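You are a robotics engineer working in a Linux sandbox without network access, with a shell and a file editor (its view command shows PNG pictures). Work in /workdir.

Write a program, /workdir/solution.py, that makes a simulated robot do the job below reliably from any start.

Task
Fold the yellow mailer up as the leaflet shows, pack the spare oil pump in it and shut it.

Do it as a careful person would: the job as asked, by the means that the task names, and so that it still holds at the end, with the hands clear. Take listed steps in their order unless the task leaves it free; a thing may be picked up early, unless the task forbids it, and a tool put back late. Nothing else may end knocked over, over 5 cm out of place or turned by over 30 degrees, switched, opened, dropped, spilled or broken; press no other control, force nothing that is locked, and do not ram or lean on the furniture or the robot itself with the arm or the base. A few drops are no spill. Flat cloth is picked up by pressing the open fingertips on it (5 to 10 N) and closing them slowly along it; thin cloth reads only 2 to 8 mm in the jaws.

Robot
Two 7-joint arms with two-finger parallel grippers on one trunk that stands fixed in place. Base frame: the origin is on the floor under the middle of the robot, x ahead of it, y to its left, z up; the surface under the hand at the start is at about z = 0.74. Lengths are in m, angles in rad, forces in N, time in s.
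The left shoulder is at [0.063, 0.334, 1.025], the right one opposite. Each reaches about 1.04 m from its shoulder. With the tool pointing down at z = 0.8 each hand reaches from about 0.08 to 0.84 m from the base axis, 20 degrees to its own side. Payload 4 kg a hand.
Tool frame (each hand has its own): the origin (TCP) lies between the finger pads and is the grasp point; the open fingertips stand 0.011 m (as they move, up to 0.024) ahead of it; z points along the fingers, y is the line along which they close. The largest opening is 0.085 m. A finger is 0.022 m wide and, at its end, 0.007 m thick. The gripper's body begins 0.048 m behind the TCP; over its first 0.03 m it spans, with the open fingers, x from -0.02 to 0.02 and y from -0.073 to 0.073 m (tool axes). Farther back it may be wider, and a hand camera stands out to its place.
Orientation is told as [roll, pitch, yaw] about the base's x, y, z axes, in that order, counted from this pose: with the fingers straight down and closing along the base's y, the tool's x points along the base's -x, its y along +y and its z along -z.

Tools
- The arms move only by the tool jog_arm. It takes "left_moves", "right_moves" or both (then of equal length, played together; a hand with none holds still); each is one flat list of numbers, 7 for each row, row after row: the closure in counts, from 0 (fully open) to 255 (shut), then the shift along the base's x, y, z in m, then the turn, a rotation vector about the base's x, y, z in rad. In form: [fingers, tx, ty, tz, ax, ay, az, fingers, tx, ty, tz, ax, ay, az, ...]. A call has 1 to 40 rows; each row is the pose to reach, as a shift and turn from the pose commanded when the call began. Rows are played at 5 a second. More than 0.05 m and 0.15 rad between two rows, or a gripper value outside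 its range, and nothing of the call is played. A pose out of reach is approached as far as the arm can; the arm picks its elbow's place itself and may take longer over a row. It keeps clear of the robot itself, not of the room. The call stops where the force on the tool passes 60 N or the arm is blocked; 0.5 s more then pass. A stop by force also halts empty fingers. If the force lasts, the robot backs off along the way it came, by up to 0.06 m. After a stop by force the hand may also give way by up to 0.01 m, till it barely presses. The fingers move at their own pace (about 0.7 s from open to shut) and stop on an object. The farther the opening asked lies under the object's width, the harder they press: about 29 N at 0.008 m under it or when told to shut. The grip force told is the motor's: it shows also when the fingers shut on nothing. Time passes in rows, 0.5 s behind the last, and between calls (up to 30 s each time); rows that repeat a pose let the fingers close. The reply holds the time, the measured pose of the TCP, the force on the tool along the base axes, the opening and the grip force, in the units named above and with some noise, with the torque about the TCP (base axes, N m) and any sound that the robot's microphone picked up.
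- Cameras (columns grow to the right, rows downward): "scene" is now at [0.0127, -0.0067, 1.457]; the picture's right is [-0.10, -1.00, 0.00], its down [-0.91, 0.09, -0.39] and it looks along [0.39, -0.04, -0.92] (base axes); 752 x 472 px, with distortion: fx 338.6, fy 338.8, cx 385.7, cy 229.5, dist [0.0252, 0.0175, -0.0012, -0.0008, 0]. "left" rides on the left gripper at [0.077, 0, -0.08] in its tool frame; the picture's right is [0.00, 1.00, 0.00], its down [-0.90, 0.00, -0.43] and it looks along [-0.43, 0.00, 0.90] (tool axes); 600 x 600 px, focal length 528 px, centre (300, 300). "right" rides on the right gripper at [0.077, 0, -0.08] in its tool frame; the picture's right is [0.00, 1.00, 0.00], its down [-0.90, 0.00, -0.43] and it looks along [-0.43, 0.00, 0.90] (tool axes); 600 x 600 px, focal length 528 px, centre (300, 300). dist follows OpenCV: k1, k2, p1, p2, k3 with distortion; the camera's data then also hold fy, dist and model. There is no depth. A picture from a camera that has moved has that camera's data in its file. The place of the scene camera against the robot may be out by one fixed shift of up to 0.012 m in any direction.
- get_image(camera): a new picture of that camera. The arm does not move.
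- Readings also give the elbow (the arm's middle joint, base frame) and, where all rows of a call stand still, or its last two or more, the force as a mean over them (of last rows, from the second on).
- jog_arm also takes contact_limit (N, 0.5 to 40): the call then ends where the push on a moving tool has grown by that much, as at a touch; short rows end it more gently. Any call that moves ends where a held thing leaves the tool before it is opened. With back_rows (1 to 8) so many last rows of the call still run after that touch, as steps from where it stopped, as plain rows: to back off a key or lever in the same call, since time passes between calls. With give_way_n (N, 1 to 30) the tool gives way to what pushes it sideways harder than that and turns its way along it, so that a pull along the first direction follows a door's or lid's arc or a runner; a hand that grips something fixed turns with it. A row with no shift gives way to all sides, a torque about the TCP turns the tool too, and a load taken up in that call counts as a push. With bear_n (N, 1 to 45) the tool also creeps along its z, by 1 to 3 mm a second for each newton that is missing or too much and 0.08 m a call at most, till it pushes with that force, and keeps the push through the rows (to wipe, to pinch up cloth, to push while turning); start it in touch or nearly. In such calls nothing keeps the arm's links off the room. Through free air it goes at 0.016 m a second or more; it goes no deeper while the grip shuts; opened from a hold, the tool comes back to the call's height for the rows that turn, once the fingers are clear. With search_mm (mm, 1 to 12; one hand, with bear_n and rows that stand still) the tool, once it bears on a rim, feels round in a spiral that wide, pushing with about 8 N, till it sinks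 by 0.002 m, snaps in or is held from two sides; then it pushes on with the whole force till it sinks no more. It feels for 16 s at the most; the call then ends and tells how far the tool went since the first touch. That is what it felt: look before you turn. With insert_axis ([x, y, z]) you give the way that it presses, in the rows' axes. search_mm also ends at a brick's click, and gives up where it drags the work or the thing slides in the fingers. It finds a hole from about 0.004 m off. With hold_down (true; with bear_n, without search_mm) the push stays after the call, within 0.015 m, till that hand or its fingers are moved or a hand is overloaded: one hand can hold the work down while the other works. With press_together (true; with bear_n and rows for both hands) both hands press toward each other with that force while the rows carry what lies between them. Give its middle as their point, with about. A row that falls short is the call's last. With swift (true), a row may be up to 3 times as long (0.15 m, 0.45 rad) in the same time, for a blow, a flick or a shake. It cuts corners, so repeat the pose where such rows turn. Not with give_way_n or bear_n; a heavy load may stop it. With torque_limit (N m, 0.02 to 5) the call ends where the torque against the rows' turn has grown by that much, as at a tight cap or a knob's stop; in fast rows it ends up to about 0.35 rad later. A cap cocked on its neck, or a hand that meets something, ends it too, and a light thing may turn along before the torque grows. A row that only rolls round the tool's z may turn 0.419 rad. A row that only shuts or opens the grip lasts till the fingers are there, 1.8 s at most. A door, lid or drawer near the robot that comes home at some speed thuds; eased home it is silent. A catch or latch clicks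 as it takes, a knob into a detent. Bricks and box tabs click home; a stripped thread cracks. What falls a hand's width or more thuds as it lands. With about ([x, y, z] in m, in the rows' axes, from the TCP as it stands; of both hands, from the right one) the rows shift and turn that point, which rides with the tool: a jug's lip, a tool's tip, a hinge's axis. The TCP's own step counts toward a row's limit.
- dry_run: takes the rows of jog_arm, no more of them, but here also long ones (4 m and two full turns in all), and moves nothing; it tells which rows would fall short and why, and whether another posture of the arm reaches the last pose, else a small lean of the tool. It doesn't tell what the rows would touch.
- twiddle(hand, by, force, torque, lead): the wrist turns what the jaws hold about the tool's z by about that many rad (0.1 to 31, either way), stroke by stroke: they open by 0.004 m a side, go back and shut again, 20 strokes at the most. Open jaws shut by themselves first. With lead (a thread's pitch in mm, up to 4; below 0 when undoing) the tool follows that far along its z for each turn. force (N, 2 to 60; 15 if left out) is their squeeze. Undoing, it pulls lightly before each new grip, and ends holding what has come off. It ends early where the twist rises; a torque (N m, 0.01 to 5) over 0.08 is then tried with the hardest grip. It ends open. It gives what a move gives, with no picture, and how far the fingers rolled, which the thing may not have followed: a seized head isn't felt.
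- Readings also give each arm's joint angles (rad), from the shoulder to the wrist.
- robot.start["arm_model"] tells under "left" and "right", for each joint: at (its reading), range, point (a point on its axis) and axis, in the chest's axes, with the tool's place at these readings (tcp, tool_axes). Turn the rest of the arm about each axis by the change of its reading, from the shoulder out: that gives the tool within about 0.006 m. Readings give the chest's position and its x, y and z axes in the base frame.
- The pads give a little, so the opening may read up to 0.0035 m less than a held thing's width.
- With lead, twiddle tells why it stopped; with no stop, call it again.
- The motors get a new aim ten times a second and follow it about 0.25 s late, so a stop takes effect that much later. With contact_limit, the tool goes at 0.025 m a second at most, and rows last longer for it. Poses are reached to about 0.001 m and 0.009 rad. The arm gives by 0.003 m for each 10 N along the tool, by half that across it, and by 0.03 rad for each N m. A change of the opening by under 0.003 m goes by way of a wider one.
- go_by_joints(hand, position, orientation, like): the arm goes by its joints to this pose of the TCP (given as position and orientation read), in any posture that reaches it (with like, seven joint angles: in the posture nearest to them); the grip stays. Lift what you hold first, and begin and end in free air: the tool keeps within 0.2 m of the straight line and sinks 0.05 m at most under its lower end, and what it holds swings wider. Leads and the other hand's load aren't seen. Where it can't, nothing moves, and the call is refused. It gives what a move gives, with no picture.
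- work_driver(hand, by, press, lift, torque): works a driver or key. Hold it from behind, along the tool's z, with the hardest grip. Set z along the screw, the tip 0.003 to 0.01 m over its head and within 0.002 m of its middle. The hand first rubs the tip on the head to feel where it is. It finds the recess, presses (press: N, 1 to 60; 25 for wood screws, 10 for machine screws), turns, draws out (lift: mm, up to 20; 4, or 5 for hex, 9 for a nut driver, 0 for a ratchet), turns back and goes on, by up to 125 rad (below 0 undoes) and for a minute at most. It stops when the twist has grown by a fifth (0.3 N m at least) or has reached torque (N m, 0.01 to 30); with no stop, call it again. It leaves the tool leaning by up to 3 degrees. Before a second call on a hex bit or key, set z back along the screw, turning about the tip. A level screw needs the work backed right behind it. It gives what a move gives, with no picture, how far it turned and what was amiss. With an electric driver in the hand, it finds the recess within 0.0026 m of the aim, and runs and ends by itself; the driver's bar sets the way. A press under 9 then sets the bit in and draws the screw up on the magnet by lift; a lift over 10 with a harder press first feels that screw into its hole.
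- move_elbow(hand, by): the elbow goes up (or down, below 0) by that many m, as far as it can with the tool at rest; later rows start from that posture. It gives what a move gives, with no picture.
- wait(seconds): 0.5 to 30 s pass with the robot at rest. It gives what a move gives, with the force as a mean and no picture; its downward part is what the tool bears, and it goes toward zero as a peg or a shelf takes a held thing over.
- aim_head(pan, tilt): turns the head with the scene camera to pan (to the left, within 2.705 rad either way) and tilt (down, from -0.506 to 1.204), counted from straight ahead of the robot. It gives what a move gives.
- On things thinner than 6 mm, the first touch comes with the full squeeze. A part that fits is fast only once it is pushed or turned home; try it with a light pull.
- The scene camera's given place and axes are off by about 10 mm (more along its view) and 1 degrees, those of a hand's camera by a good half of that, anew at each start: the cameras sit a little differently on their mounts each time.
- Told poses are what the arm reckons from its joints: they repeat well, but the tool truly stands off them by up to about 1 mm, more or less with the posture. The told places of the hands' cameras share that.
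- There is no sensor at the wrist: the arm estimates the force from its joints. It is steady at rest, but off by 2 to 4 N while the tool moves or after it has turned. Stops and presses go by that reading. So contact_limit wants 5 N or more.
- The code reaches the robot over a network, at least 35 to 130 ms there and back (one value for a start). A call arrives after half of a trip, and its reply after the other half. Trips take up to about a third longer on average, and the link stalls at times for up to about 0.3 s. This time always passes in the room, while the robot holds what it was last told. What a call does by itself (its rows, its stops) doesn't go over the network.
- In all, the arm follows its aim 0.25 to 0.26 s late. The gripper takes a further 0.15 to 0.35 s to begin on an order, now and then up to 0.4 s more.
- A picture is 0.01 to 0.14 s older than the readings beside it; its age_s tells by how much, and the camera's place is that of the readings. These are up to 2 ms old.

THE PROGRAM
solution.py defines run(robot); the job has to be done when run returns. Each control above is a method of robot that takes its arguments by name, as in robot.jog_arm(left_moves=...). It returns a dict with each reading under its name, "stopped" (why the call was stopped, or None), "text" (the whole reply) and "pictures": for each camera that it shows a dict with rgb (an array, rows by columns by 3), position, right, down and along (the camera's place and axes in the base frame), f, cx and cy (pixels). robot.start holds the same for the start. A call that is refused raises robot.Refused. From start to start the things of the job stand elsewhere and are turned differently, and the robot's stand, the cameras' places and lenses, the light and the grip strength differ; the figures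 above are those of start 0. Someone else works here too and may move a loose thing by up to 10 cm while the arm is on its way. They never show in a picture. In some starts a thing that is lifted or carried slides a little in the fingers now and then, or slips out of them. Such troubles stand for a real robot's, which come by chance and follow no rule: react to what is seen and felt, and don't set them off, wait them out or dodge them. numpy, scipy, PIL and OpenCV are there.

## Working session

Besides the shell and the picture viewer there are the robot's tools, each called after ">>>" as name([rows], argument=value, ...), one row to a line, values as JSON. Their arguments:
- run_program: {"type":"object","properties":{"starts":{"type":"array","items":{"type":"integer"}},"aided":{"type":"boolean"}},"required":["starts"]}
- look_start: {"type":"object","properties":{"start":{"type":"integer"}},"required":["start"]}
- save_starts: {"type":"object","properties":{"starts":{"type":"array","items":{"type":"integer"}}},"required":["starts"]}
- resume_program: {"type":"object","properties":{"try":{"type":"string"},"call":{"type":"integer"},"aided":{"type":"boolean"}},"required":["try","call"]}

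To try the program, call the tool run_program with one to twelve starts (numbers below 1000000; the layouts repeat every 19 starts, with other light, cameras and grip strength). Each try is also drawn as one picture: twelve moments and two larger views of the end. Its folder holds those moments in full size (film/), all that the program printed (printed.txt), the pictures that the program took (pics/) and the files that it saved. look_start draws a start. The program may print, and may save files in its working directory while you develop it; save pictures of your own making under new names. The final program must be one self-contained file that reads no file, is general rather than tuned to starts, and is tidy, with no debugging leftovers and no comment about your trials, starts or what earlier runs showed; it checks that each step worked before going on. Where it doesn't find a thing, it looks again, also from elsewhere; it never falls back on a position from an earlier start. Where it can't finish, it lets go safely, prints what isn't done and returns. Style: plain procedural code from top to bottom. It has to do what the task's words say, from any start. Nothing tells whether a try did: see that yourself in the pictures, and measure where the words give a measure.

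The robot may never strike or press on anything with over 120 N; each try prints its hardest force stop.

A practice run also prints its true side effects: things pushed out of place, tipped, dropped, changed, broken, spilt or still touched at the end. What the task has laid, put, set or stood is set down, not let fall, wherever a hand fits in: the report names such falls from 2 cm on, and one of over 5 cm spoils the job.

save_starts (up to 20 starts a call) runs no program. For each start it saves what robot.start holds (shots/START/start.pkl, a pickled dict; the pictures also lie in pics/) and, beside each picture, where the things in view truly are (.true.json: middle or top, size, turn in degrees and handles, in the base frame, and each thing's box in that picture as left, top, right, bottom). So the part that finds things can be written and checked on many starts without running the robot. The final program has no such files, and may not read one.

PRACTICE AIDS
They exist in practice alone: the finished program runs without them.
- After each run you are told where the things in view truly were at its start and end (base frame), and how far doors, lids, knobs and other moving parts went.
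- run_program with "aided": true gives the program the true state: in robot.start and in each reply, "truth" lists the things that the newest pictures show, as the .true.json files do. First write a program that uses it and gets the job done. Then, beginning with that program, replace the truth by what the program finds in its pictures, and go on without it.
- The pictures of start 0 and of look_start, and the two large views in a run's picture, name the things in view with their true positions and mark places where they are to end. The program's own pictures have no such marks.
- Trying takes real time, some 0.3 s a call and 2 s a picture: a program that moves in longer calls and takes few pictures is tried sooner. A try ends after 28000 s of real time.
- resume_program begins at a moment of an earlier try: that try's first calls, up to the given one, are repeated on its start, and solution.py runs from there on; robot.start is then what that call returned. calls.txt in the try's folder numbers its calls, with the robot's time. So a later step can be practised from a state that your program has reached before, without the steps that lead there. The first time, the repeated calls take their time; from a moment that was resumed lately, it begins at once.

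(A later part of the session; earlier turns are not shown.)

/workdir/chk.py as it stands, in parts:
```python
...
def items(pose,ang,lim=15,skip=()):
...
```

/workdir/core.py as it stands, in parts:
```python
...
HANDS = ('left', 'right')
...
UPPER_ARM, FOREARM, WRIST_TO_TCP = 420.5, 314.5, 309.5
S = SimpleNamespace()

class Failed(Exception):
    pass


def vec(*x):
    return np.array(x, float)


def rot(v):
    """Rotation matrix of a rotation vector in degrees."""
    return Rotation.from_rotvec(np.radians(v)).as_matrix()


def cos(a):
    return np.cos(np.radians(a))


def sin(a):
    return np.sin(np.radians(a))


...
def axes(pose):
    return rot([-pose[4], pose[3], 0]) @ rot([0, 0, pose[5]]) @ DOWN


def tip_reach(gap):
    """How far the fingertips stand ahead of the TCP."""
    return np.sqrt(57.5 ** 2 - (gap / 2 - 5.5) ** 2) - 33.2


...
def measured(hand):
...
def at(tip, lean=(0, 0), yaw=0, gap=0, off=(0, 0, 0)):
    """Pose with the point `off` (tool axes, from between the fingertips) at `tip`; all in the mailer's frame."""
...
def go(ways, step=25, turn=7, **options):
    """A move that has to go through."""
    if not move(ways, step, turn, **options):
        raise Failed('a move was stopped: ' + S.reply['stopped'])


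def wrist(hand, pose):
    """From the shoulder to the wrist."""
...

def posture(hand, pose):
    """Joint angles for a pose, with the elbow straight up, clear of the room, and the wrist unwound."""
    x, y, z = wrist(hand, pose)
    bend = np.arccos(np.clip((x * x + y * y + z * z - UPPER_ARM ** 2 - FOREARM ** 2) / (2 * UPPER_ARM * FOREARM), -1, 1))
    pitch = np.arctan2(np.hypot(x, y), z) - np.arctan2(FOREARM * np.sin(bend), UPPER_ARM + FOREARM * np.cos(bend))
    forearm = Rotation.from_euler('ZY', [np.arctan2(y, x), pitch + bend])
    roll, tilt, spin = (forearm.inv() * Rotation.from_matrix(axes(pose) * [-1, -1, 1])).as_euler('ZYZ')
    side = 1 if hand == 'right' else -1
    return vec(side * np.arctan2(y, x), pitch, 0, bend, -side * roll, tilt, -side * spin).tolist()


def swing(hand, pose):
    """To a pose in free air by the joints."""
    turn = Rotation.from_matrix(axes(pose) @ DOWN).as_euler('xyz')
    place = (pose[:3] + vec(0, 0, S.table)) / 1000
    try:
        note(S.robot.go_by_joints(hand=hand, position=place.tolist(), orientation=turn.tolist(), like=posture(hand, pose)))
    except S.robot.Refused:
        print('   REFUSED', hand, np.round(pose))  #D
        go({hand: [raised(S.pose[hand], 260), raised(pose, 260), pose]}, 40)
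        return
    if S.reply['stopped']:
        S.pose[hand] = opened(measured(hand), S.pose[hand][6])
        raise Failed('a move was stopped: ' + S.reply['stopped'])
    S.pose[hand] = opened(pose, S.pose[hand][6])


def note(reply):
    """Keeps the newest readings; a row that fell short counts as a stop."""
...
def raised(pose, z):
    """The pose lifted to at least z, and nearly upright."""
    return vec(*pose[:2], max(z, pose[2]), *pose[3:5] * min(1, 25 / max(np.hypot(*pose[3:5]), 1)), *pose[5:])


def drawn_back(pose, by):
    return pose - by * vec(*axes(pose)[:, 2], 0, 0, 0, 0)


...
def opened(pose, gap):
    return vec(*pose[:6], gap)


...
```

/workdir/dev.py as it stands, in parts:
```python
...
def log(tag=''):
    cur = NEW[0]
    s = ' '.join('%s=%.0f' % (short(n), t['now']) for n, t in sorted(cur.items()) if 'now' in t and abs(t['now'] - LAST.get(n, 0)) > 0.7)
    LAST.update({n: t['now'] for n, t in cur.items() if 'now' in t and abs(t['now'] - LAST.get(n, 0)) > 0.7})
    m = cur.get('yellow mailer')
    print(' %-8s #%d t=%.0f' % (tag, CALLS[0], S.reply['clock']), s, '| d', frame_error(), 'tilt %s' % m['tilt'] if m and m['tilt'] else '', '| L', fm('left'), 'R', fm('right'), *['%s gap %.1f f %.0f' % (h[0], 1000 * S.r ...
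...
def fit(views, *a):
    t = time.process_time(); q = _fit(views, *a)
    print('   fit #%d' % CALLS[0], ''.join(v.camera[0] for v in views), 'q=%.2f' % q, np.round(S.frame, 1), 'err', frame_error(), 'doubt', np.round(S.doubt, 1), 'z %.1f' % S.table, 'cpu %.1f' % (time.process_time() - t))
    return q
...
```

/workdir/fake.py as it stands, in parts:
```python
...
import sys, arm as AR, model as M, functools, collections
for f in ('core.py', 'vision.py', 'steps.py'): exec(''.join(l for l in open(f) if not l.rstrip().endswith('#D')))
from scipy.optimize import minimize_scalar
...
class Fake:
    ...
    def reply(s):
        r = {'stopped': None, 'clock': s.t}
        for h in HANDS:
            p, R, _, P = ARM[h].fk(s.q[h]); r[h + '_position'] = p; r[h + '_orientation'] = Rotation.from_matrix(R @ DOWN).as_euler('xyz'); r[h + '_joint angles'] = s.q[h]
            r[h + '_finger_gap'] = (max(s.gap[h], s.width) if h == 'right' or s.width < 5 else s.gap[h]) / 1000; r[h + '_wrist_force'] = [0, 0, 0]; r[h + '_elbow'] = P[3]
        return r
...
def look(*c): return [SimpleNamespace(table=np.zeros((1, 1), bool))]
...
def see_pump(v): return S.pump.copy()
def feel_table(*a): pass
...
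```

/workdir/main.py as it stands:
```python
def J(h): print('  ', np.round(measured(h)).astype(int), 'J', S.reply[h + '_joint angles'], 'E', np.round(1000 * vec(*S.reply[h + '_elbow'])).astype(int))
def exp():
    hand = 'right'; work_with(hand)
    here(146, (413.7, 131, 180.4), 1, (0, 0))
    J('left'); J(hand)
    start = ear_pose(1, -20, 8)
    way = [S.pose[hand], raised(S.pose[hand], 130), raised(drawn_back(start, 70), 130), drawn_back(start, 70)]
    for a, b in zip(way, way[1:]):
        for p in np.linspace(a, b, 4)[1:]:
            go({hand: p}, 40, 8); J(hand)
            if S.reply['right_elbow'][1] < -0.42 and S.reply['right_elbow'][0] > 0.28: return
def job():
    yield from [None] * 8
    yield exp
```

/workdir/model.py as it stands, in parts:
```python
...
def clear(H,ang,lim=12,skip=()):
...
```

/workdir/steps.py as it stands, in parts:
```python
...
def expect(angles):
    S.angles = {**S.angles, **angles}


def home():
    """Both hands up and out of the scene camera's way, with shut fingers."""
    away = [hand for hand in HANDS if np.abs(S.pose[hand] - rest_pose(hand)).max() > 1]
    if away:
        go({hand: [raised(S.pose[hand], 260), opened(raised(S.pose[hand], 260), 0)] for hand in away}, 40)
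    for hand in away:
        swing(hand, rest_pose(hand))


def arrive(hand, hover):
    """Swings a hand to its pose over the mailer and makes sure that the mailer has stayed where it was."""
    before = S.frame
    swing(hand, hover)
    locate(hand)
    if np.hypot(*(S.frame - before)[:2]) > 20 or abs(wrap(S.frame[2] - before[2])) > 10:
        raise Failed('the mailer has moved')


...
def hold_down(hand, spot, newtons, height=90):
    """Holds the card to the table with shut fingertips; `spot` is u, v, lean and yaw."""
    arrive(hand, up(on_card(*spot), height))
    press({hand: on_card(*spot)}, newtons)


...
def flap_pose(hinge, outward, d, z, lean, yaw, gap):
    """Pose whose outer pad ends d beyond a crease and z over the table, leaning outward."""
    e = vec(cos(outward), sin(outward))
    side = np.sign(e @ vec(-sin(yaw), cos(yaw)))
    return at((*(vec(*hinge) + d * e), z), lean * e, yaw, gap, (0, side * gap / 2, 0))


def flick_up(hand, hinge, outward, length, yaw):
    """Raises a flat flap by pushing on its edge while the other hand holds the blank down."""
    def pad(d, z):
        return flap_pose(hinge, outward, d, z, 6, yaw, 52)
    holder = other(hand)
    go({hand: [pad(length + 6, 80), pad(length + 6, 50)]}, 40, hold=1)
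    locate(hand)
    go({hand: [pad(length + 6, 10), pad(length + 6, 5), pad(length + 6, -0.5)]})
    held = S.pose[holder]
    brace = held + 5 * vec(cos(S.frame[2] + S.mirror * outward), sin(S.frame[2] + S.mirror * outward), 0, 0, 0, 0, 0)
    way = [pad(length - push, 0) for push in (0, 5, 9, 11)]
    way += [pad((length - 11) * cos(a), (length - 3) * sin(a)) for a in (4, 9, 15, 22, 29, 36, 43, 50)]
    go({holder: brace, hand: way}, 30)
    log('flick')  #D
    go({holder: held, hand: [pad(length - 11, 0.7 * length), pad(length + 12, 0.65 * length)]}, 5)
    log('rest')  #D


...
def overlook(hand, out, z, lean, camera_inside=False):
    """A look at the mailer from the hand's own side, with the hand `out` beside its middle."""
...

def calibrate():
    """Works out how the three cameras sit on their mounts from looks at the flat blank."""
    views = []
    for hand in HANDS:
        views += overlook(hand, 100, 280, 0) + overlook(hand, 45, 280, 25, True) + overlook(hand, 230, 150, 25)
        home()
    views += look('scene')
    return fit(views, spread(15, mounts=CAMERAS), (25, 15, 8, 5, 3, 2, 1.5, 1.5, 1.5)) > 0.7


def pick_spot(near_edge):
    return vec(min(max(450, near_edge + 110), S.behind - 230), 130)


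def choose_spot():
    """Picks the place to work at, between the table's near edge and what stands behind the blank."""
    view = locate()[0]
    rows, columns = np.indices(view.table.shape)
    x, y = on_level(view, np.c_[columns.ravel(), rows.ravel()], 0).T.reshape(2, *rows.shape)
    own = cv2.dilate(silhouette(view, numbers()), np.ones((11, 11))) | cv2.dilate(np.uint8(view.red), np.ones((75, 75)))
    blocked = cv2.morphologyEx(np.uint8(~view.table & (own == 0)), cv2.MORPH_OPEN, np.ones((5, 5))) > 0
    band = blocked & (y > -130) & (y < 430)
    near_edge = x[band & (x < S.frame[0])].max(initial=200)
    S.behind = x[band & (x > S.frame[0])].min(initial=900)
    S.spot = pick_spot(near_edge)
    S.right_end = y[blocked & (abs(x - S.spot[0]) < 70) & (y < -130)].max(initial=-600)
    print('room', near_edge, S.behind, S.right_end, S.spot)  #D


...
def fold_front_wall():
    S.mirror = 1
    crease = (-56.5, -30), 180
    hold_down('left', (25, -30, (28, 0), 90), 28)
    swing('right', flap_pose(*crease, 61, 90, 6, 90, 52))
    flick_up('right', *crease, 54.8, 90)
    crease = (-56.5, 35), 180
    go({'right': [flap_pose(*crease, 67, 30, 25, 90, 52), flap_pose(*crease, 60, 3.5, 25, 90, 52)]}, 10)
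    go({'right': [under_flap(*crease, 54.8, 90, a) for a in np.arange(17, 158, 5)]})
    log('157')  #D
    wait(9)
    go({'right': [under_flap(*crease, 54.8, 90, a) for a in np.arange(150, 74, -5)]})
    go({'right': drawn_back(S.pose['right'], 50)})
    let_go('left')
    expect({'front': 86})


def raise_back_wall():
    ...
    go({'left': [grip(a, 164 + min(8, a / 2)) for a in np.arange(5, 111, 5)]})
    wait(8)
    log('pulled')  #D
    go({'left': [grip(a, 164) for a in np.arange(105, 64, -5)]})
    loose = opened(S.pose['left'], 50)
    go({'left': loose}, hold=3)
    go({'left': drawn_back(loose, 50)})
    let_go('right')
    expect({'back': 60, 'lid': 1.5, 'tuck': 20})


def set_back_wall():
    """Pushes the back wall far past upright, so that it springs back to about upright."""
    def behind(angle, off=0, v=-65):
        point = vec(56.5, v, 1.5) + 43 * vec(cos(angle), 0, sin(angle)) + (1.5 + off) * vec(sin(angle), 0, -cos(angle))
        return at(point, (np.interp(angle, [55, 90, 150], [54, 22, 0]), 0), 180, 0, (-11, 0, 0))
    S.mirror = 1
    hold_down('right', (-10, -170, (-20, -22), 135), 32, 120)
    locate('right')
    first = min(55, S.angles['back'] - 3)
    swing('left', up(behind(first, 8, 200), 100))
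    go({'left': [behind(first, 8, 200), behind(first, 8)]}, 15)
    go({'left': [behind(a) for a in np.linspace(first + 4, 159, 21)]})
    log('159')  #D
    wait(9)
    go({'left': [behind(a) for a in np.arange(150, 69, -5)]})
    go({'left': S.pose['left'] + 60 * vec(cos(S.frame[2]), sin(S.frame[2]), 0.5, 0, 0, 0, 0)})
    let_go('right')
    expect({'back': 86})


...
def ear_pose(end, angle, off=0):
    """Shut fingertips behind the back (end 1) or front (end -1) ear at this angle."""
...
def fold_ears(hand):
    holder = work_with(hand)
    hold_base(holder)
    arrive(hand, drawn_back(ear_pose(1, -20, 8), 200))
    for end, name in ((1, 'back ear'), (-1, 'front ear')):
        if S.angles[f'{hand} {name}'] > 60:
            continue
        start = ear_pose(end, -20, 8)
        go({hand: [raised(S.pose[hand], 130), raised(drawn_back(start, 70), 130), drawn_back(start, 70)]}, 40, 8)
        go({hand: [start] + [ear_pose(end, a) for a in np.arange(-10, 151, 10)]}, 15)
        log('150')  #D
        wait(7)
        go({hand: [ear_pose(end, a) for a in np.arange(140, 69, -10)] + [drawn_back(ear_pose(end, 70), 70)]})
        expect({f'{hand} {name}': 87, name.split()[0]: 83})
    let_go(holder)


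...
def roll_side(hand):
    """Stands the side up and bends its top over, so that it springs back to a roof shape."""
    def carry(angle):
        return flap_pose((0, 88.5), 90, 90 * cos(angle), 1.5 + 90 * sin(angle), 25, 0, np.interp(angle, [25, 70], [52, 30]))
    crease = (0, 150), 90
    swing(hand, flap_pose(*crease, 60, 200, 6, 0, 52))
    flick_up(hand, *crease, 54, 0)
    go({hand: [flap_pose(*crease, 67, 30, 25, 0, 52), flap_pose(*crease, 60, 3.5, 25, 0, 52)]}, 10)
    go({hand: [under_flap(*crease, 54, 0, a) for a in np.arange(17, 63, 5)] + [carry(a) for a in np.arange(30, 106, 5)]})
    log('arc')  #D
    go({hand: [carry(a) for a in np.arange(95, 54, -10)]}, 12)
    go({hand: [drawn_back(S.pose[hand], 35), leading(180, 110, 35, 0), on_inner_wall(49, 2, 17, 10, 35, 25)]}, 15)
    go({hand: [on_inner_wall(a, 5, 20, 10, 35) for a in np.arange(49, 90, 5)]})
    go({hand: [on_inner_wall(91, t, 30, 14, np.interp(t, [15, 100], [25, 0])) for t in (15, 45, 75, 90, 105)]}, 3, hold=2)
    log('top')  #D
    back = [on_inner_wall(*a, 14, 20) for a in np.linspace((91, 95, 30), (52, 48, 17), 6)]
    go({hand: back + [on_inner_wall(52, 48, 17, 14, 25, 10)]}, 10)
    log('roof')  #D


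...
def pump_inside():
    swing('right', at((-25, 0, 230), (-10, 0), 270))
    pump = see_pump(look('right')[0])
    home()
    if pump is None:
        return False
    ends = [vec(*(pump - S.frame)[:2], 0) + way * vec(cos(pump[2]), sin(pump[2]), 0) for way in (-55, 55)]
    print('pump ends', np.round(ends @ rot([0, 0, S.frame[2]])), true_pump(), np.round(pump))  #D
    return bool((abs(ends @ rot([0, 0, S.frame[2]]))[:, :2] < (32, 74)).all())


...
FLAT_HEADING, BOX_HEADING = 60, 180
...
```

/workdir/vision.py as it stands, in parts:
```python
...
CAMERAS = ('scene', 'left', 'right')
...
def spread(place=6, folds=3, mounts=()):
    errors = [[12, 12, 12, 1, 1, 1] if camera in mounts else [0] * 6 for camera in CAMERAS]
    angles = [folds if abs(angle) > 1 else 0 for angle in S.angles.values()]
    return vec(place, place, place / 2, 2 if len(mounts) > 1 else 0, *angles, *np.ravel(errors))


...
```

```bash
cd /workdir && python3 - <<'E'
def sub(f,*pairs):
    s=open(f).read()
    for a,b in pairs:
        assert s.count(a)==1,(f,a,s.count(a)); s=s.replace(a,b)
    open(f,'w').write(s)
open('ed.py','w').write('''def sub(f,*pairs):
    s=open(f).read()
    for a,b in pairs:
        assert s.count(a)==1,(f,a,s.count(a)); s=s.replace(a,b)
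    open(f,'w').write(s)
def between(f,a,b,new):
    s=open(f).read(); assert s.count(a)==1,(a,s.count(a)); i=s.index(a); j=s.index(b,i+1) if b else len(s); open(f,'w').write(s[:i]+new+s[j:])
''')
from ed import *
sub('core.py',('''class Failed(Exception):
    pass
''','''class Failed(Exception):
    """A step did not work; it may be tried again."""


class Hopeless(Exception):
    """The job cannot be finished safely."""
'''),
('''        raise Failed('a move was stopped: ' + S.reply['stopped'])


def wrist''','''        raise stop_reason()


def stop_reason():
    return (Hopeless if 'blocked' in S.reply['stopped'] else Failed)('a move was stopped: ' + S.reply['stopped'])


def wrist'''),
('''        raise Failed('a move was stopped: ' + S.reply['stopped'])
    S.pose''','''        raise stop_reason()
    S.pose'''),
("def swing(hand, pose):","def swing(hand, pose, elbow_in=0):"),("like=posture(hand, pose)))","like=like))"),
("    try:\n        note(S.robot.go_by","    like = posture(hand, pose, elbow_in)\n    try:\n        note(S.robot.go_by"))
between('core.py','def posture','def swing','''def within_reach(hand, pose):
    """The pose, leaning towards the shoulder as far as the arm needs."""
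    for _ in range(8):
        arm = wrist(hand, pose)
        if np.linalg.norm(arm) > UPPER_ARM + FOREARM - 35:
            pose = pose - 3 * vec(0, 0, 0, *arm[:2], 0, 0) / np.hypot(*arm[:2])
    return pose


def posture(hand, pose, elbow_in):
    """Joint angles for a pose, with the wrist unwound and the elbow up or turned inwards, away from the room."""
    side = 1 if hand == 'right' else -1
    x, y, z = arm = wrist(hand, pose)
    bend = np.arccos(np.clip((arm @ arm - UPPER_ARM ** 2 - FOREARM ** 2) / (2 * UPPER_ARM * FOREARM), -1, 1))
    pitch = np.arctan2(np.hypot(x, y), z) - np.arctan2(FOREARM * np.sin(bend), UPPER_ARM + FOREARM * np.cos(bend))
    upper = rot(-side * elbow_in * arm / np.linalg.norm(arm)) @ Rotation.from_euler('ZY', [np.arctan2(y, x), pitch]).as_matrix()
    lower = upper @ rot([0, np.degrees(bend), 0])
    shoulder, end = (Rotation.from_matrix(turn).as_euler('ZYZ') for turn in (upper, lower.T @ axes(pose) * [-1, -1, 1]))
    return (vec(*shoulder, bend, *end) * [side, 1, -side, 1, -side, 1, -side]).tolist()


''')
sub('steps.py',
("""        go({hand: [raised(S.pose[hand], 260), opened(raised(S.pose[hand], 260), 0)] for hand in away}, 40)""",
"""        clear = {hand: within_reach(hand, raised(S.pose[hand], 260)) for hand in away}
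        go({hand: [pose, opened(pose, 0)] for hand, pose in clear.items()}, 40)"""),
("def arrive(hand, hover):","def arrive(hand, hover, elbow_in=0):"),("    swing(hand, hover)\n","    swing(hand, hover, elbow_in)\n"),
("""    go({hand: [pad(length + 6, 10), pad(length + 6, 5), pad(length + 6, -0.5)]})
""","""    go({hand: [pad(length + 6, z) for z in (10, 5, 1, -2.5)]}, hold=2)
    floor = np.clip(measured(hand)[2] - pad(0, 0)[2], -2.5, 2) - 1.2
    log('floor %.1f' % (floor + 1.2))  #D
"""),
("way = [pad(length - push, 0) for push in (0, 5, 9, 11)]","way = [pad(length - push, floor) for push in (5, 0, 5, 9, 11)][1:]"),
("    arrive(hand, drawn_back(ear_pose(1, -20, 8), 200))","    arrive(hand, drawn_back(ear_pose(1, -20, 8), 200), 20)"),
("    swing(hand, flap_pose(*crease, 60, 200, 6, 0, 52))","    swing(hand, flap_pose(*crease, 60, 200, 6, 0, 52), 20)"),
("    expect({'front': 86})","    expect({'front': 87, 'left front ear': -14, 'right front ear': -14})"),
("    expect({'back': 86})","    expect({'back': 86, 'left back ear': -12, 'right back ear': -12})"),
("expect({'back': 60, 'lid': 1.5, 'tuck': 20})","expect({'back': 56, 'lid': 1.5, 'tuck': 14})"),
("""    swing('right', at((-25, 0, 230), (-10, 0), 270))
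    pump = see_pump(look('right')[0])
""","""    swing('left', at((-25, 0, 230)))
    pump = see_pump(look('left')[0])
"""))
sub('steps.py',("way = [pad(length - push, floor) for push in (5, 0, 5, 9, 11)][1:]","way = [pad(length - push, floor) for push in (0, 5, 9, 11)]"))
between('steps.py','def calibrate','def choose_spot','''def feel_table():
    """Finds the table's height by pressing lightly on the blank with each hand."""
    heights = []
    for hand in HANDS:
        hold_down(hand, (0, 0, (0, 0), 180 - S.frame[2]), 10)
        heights.append(measured(hand)[2] - tip_reach(0) - 3)
        home()
    print('heights', np.round(heights, 2))  #D
    S.table += np.mean(heights)


def calibrate():
    """Works out how the three cameras sit on their mounts from looks at the flat blank."""
    feel_table()
    views = []
    for hand in HANDS:
        views += overlook(hand, 100, 280, 0) + overlook(hand, 45, 280, 25, True) + overlook(hand, 230, 150, 25)
        home()
    views += look('scene')
    S.calibrated = fit(views, spread(15, mounts=CAMERAS), (25, 15, 8, 5, 3, 2, 1.5, 1.5, 1.5)) > 0.7


''')
sub('steps.py',("    S.spot = pick_spot(near_edge)\n","    pick_spots(near_edge)\n"),
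("def choose_spot():","""def pick_spots(near_edge):
    flat = vec(min(max(450, near_edge + 100), S.behind - 230), 130, FLAT_HEADING)
    box = vec(min(max(445, near_edge + 80), S.behind - 175), np.clip(S.right_end + 530, 100, 150), BOX_HEADING)
    S.spots = flat, box
    S.spot = flat


def choose_spot():"""),
("""    pick_spots(near_edge)
    S.right_end = y[blocked & (abs(x - S.spot[0]) < 70) & (y < -130)].max(initial=-600)
    print('room', near_edge, S.behind, S.right_end, S.spot)  #D""","""    S.right_end = y[blocked & (abs(x - near_edge - 140) < 70) & (y < -130)].max(initial=-600)
    pick_spots(near_edge)
    print('room', np.round([near_edge, S.behind, S.right_end]), np.round(S.spots).tolist())  #D"""))
E
grep -n 'S.spot\b\|HEADING\|heading' steps.py
```

```text
159:    flat = vec(min(max(450, near_edge + 100), S.behind - 230), 130, FLAT_HEADING)
160:    box = vec(min(max(445, near_edge + 80), S.behind - 175), np.clip(S.right_end + 530, 100, 150), BOX_HEADING)
162:    S.spot = flat
180:def slide_path(heading, turn):
184:    goal = vec(*S.spot, 0) + rot([0, 0, heading]) @ pivot
198:            swing('right', vec(S.spot[0] + 50, y, 300, 0, 0, 180, 0))
213:def take_pump(heading):
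214:    """Grips the pump so that it can be put down along this heading; returns the yaw of the grip."""
218:        pump[2] = heading + (pump[2] - heading + 90) % 180 - 90
219:        yaw = min((90, 270), key=lambda yaw: abs(wrap(pump[2] + yaw - 270)) + abs(wrap(heading + yaw - 270)))
259:    swept = [outline[:, 1].min() for _, outline in slide_path(FLAT_HEADING, wrap(FLAT_HEADING - S.frame[2]))]
260:    limit = min(S.spot[1] - 275, min(swept) - 15)
269:        put = pump_grip(vec(S.spot[0], max(limit - 45, S.right_end + 45), 0), yaw)
276:    left = wrap(FLAT_HEADING - S.frame[2])
280:    for k, (centre, _) in enumerate(list(slide_path(FLAT_HEADING, stroke / 1.2))):
297:def turn_box(heading):
308:    for S.frame in np.linspace(S.frame, (*S.spot, S.frame[2] + wrap(heading - S.frame[2])), 21):
315:def at_spot(heading, within=20):
316:    return np.hypot(*(S.frame[:2] - S.spot)) < within and abs(wrap(S.frame[2] - heading)) < within / 3
618:FLAT_HEADING, BOX_HEADING = 60, 180
629:def carry_out(what, step, done, heading=None, tries=3):
634:            if heading is not None and not at_spot(heading, 36):
635:                put_in_place(heading)
647:def put_in_place(heading):
650:        return at_spot(heading)
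652:        carry_out('turn the box', lambda: turn_box(heading), in_place)
661:    yield lambda: put_in_place(FLAT_HEADING)
663:    yield lambda: carry_out('fold the front wall', fold_front_wall, lambda: folded({'front': 70}), FLAT_HEADING)
664:    yield lambda: carry_out('raise the back wall', raise_back_wall, lambda: folded({'back': 40}), FLAT_HEADING)
665:    yield lambda: carry_out('set the back wall', set_back_wall, lambda: folded({'back': 75}), FLAT_HEADING)
667:        yield lambda: carry_out(f'fold the {hand} ears', lambda: fold_ears(hand), lambda: folded({f'{hand} back ear': 45, f'{hand} front ear': 45}), BOX_HEADING)
669:        yield lambda: carry_out(f'fold the {hand} side', lambda: fold_side(hand), lambda: folded({f'{hand} outer': 75}), BOX_HEADING, 1)
670:    yield lambda: carry_out('pack the pump', pack_pump, pump_inside, BOX_HEADING)
672:        yield lambda: carry_out(f'fold the {hand} wing', lambda: fold_wing(hand), lambda: folded({f'{hand} wing': 60}), BOX_HEADING)
673:    yield lambda: carry_out('fold the tuck flap', fold_tuck, lambda: folded({'tuck': 55}), BOX_HEADING)
674:    yield lambda: carry_out('shut the lid', shut_lid, lambda: folded({'lid': 85}), BOX_HEADING, 1)
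```

```bash
cd /workdir && wc -l core.py vision.py steps.py dev.py main.py fake.py arm.py over.py mk.py && cat core.py
```

```text
  228 core.py
  271 vision.py
  674 steps.py
   91 dev.py
   14 main.py
  110 fake.py
   23 arm.py
    0 over.py
   17 mk.py
 1428 total
import re

import numpy as np
import cv2
from types import SimpleNamespace
from scipy.ndimage import map_coordinates
from scipy.spatial import cKDTree
from scipy.spatial.transform import Rotation

HANDS = ('left', 'right')
DOWN = np.diag([-1.0, 1.0, -1.0])
SHOULDERS = {'left': (62, 335, 1025), 'right': (62, -335, 1025)}
UPPER_ARM, FOREARM, WRIST_TO_TCP = 420.5, 314.5, 309.5
S = SimpleNamespace()


class Failed(Exception):
    """A step did not work; it may be tried again."""


class Hopeless(Exception):
    """The job cannot be finished safely."""


def vec(*x):
    return np.array(x, float)


def rot(v):
    """Rotation matrix of a rotation vector in degrees."""
    return Rotation.from_rotvec(np.radians(v)).as_matrix()


def cos(a):
    return np.cos(np.radians(a))


def sin(a):
    return np.sin(np.radians(a))


def wrap(a):
    return (a + 180) % 360 - 180


# ---------------------------------------------------------------- arms
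# A pose is [x, y, z of the TCP, lean towards x, lean towards y, yaw, opening].

def axes(pose):
    return rot([-pose[4], pose[3], 0]) @ rot([0, 0, pose[5]]) @ DOWN


def tip_reach(gap):
    """How far the fingertips stand ahead of the TCP."""
    return np.sqrt(57.5 ** 2 - (gap / 2 - 5.5) ** 2) - 33.2


def counts(gap):
    return round(float(np.interp(gap, [0, 5.5, 8.4, 18.5, 35.3, 52.3, 68.4, 85.2], [255, 240, 230, 200, 150, 100, 50, 0])))


def measured(hand):
    turn = Rotation.from_euler('xyz', S.reply[hand + '_orientation']).as_matrix()
    up = turn[:, 2]
    lean = up[:2] / max(np.hypot(*up[:2]), 1e-9) * np.degrees(np.arccos(min(up[2], 1)))
    twist = rot([lean[1], -lean[0], 0]) @ turn
    yaw = np.degrees(np.arctan2(twist[1, 0], twist[0, 0]))
    near = S.pose[hand][5]
    place = 1000 * vec(*S.reply[hand + '_position']) - vec(0, 0, S.table)
    return vec(*place, *lean, near + wrap(yaw - near), 1000 * S.reply[hand + '_finger_gap'])


def at(tip, lean=(0, 0), yaw=0, gap=0, off=(0, 0, 0)):
    """Pose with the point `off` (tool axes, from between the fingertips) at `tip`; all in the mailer's frame."""
    turn = rot([0, 0, S.frame[2]]) @ np.diag([1, S.mirror, 1])
    pose = vec(0, 0, 0, *(turn @ vec(*lean, 0))[:2], (S.frame[2] + S.mirror * yaw) % 360, gap)
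    point = vec(off[0], S.mirror * off[1], off[2] + tip_reach(gap))
    pose[:3] = vec(*S.frame[:2], 0) + turn @ vec(*tip) - axes(pose) @ point
    return pose


def move(ways, step=25, turn=7, hold=0, carrying=False, **options):
    """Takes each hand of `ways` through its poses, the hands keeping pace with each other."""
    ways = {hand: np.atleast_2d(way) for hand, way in ways.items()}
    rows = {hand: [S.pose[hand]] for hand in ways}
    for k in range(max(map(len, ways.values()))):
        goals = {hand: way[min(k, len(way) - 1)] for hand, way in ways.items()}
        spans = [goals[hand] - rows[hand][-1] for hand in ways]
        n = max(max(np.linalg.norm(d[:3]) / step, np.linalg.norm(d[3:6]) / turn, 1) for d in spans)
        for hand in ways:
            rows[hand] += list(np.linspace(rows[hand][-1], goals[hand], int(np.ceil(n)) + 1)[1:])
    rows = {hand: r[1:] + r[-1:] * hold for hand, r in rows.items()}
    slips = 0
    while any(rows.values()):
        n = 40
        for hand, r in rows.items():
            far = [k for k, pose in enumerate(r[:n]) if np.linalg.norm(pose[3:6] - S.pose[hand][3:6]) > 165]
            n = min([n] + far)
        call = {}
        for hand, r in rows.items():
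            back = axes(S.pose[hand]).T
            call[hand + '_moves'] = [float(x) for pose in r[:n] for x in (
                counts(pose[6]), *(pose[:3] - S.pose[hand][:3]) / 1000,
                *Rotation.from_matrix(axes(pose) @ back).as_rotvec())]
        note(S.robot.jog_arm(**call, **options))
        stop = S.reply['stopped']
        for hand, r in rows.items():
            S.pose[hand] = vec(*measured(hand)[:6], S.pose[hand][6]) if stop else r[:n][-1]
        if stop:
            slips += 1
            if carrying or 'left the tool' not in stop or slips > 4:
                return False
            n = int(re.search(r'row (\d+)', stop)[1]) - 1
        rows = {hand: r[n:] for hand, r in rows.items()}
    return True


def go(ways, step=25, turn=7, **options):
    """A move that has to go through."""
    if not move(ways, step, turn, **options):
        raise stop_reason()


def stop_reason():
    return (Hopeless if 'blocked' in S.reply['stopped'] else Failed)('a move was stopped: ' + S.reply['stopped'])


def wrist(hand, pose):
    """From the shoulder to the wrist."""
    return drawn_back(pose, WRIST_TO_TCP)[:3] + vec(0, 0, S.table) - SHOULDERS[hand]


def within_reach(hand, pose):
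    """The pose, leaning towards the shoulder as far as the arm needs."""
    for _ in range(8):
        arm = wrist(hand, pose)
        if np.linalg.norm(arm) > UPPER_ARM + FOREARM - 35:
            pose = pose - 3 * vec(0, 0, 0, *arm[:2], 0, 0) / np.hypot(*arm[:2])
    return pose


def posture(hand, pose, elbow_in):
    """Joint angles for a pose, with the wrist unwound and the elbow up or turned inwards, away from the room."""
    side = 1 if hand == 'right' else -1
    x, y, z = arm = wrist(hand, pose)
    bend = np.arccos(np.clip((arm @ arm - UPPER_ARM ** 2 - FOREARM ** 2) / (2 * UPPER_ARM * FOREARM), -1, 1))
    pitch = np.arctan2(np.hypot(x, y), z) - np.arctan2(FOREARM * np.sin(bend), UPPER_ARM + FOREARM * np.cos(bend))
    upper = rot(-side * elbow_in * arm / np.linalg.norm(arm)) @ Rotation.from_euler('ZY', [np.arctan2(y, x), pitch]).as_matrix()
    lower = upper @ rot([0, np.degrees(bend), 0])
    shoulder, end = (Rotation.from_matrix(turn).as_euler('ZYZ') for turn in (upper, lower.T @ axes(pose) * [-1, -1, 1]))
    return (vec(*shoulder, bend, *end) * [side, 1, -side, 1, -side, 1, -side]).tolist()


def swing(hand, pose, elbow_in=0):
    """To a pose in free air by the joints."""
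    turn = Rotation.from_matrix(axes(pose) @ DOWN).as_euler('xyz')
    place = (pose[:3] + vec(0, 0, S.table)) / 1000
    like = posture(hand, pose, elbow_in)
    try:
        note(S.robot.go_by_joints(hand=hand, position=place.tolist(), orientation=turn.tolist(), like=like))
    except S.robot.Refused:
        print('   REFUSED', hand, np.round(pose))  #D
        go({hand: [raised(S.pose[hand], 260), raised(pose, 260), pose]}, 40)
        return
    if S.reply['stopped']:
        S.pose[hand] = opened(measured(hand), S.pose[hand][6])
        raise stop_reason()
    S.pose[hand] = opened(pose, S.pose[hand][6])


def note(reply):
    """Keeps the newest readings; a row that fell short counts as a stop."""
    S.reply = {**S.reply, **reply}
    for key in reply:
        if 'out of reach' in key:
            S.reply['stopped'] = f'{key}: {reply[key]}'
    return reply


def wait(seconds):
    note(S.robot.wait(seconds=seconds))


def begin(robot):
    S.robot, S.reply, S.table, S.mirror, S.pose = robot, dict(robot.start), 740.0, 1, {}
    S.frame, S.angles, S.mounts = vec(450, 130, 0), dict.fromkeys(PANELS, 0.0), np.zeros(18)
    for hand in HANDS:
        wound = S.reply[hand + '_joint angles'][6] * (-1 if hand == 'left' else 1)
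        S.pose[hand] = vec(0, 0, 0, 0, 0, 180 + np.degrees(wound), 0)
        S.pose[hand] = measured(hand)


def raised(pose, z):
    """The pose lifted to at least z, and nearly upright."""
    return vec(*pose[:2], max(z, pose[2]), *pose[3:5] * min(1, 25 / max(np.hypot(*pose[3:5]), 1)), *pose[5:])


def drawn_back(pose, by):
    return pose - by * vec(*axes(pose)[:, 2], 0, 0, 0, 0)


def up(pose, by):
    return pose + vec(0, 0, by, 0, 0, 0, 0)


def opened(pose, gap):
    return vec(*pose[:6], gap)


def rest_pose(hand):
    return vec(430, 380 if hand == 'left' else -200, 290, 0, 0, 180, 0)


def against(point, normal, lean=(0, 0), yaw=0):
    """Pose whose shut fingertips just touch the plane through `point` that faces along `normal`."""
    pose = at(point, lean, yaw)
    out = rot([0, 0, S.frame[2]]) @ (vec(*normal) * [1, S.mirror, 1])
    x, y, z = -out @ axes(pose)
    bulge = max(8 * abs(x) + 6.5 * abs(y) + 3 * np.hypot(x, z) - 3 * z, 7.5 * abs(x) + 12.5 * abs(y) - 6 * z)
    return pose + bulge * vec(*out, 0, 0, 0, 0)


def on_card(u, v, lean=(0, 0), yaw=0):
    return against((u, v, 3), (0, 0, 1), lean, yaw)


def force(hand):
    return vec(*S.reply[hand + '_wrist_force'])
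```

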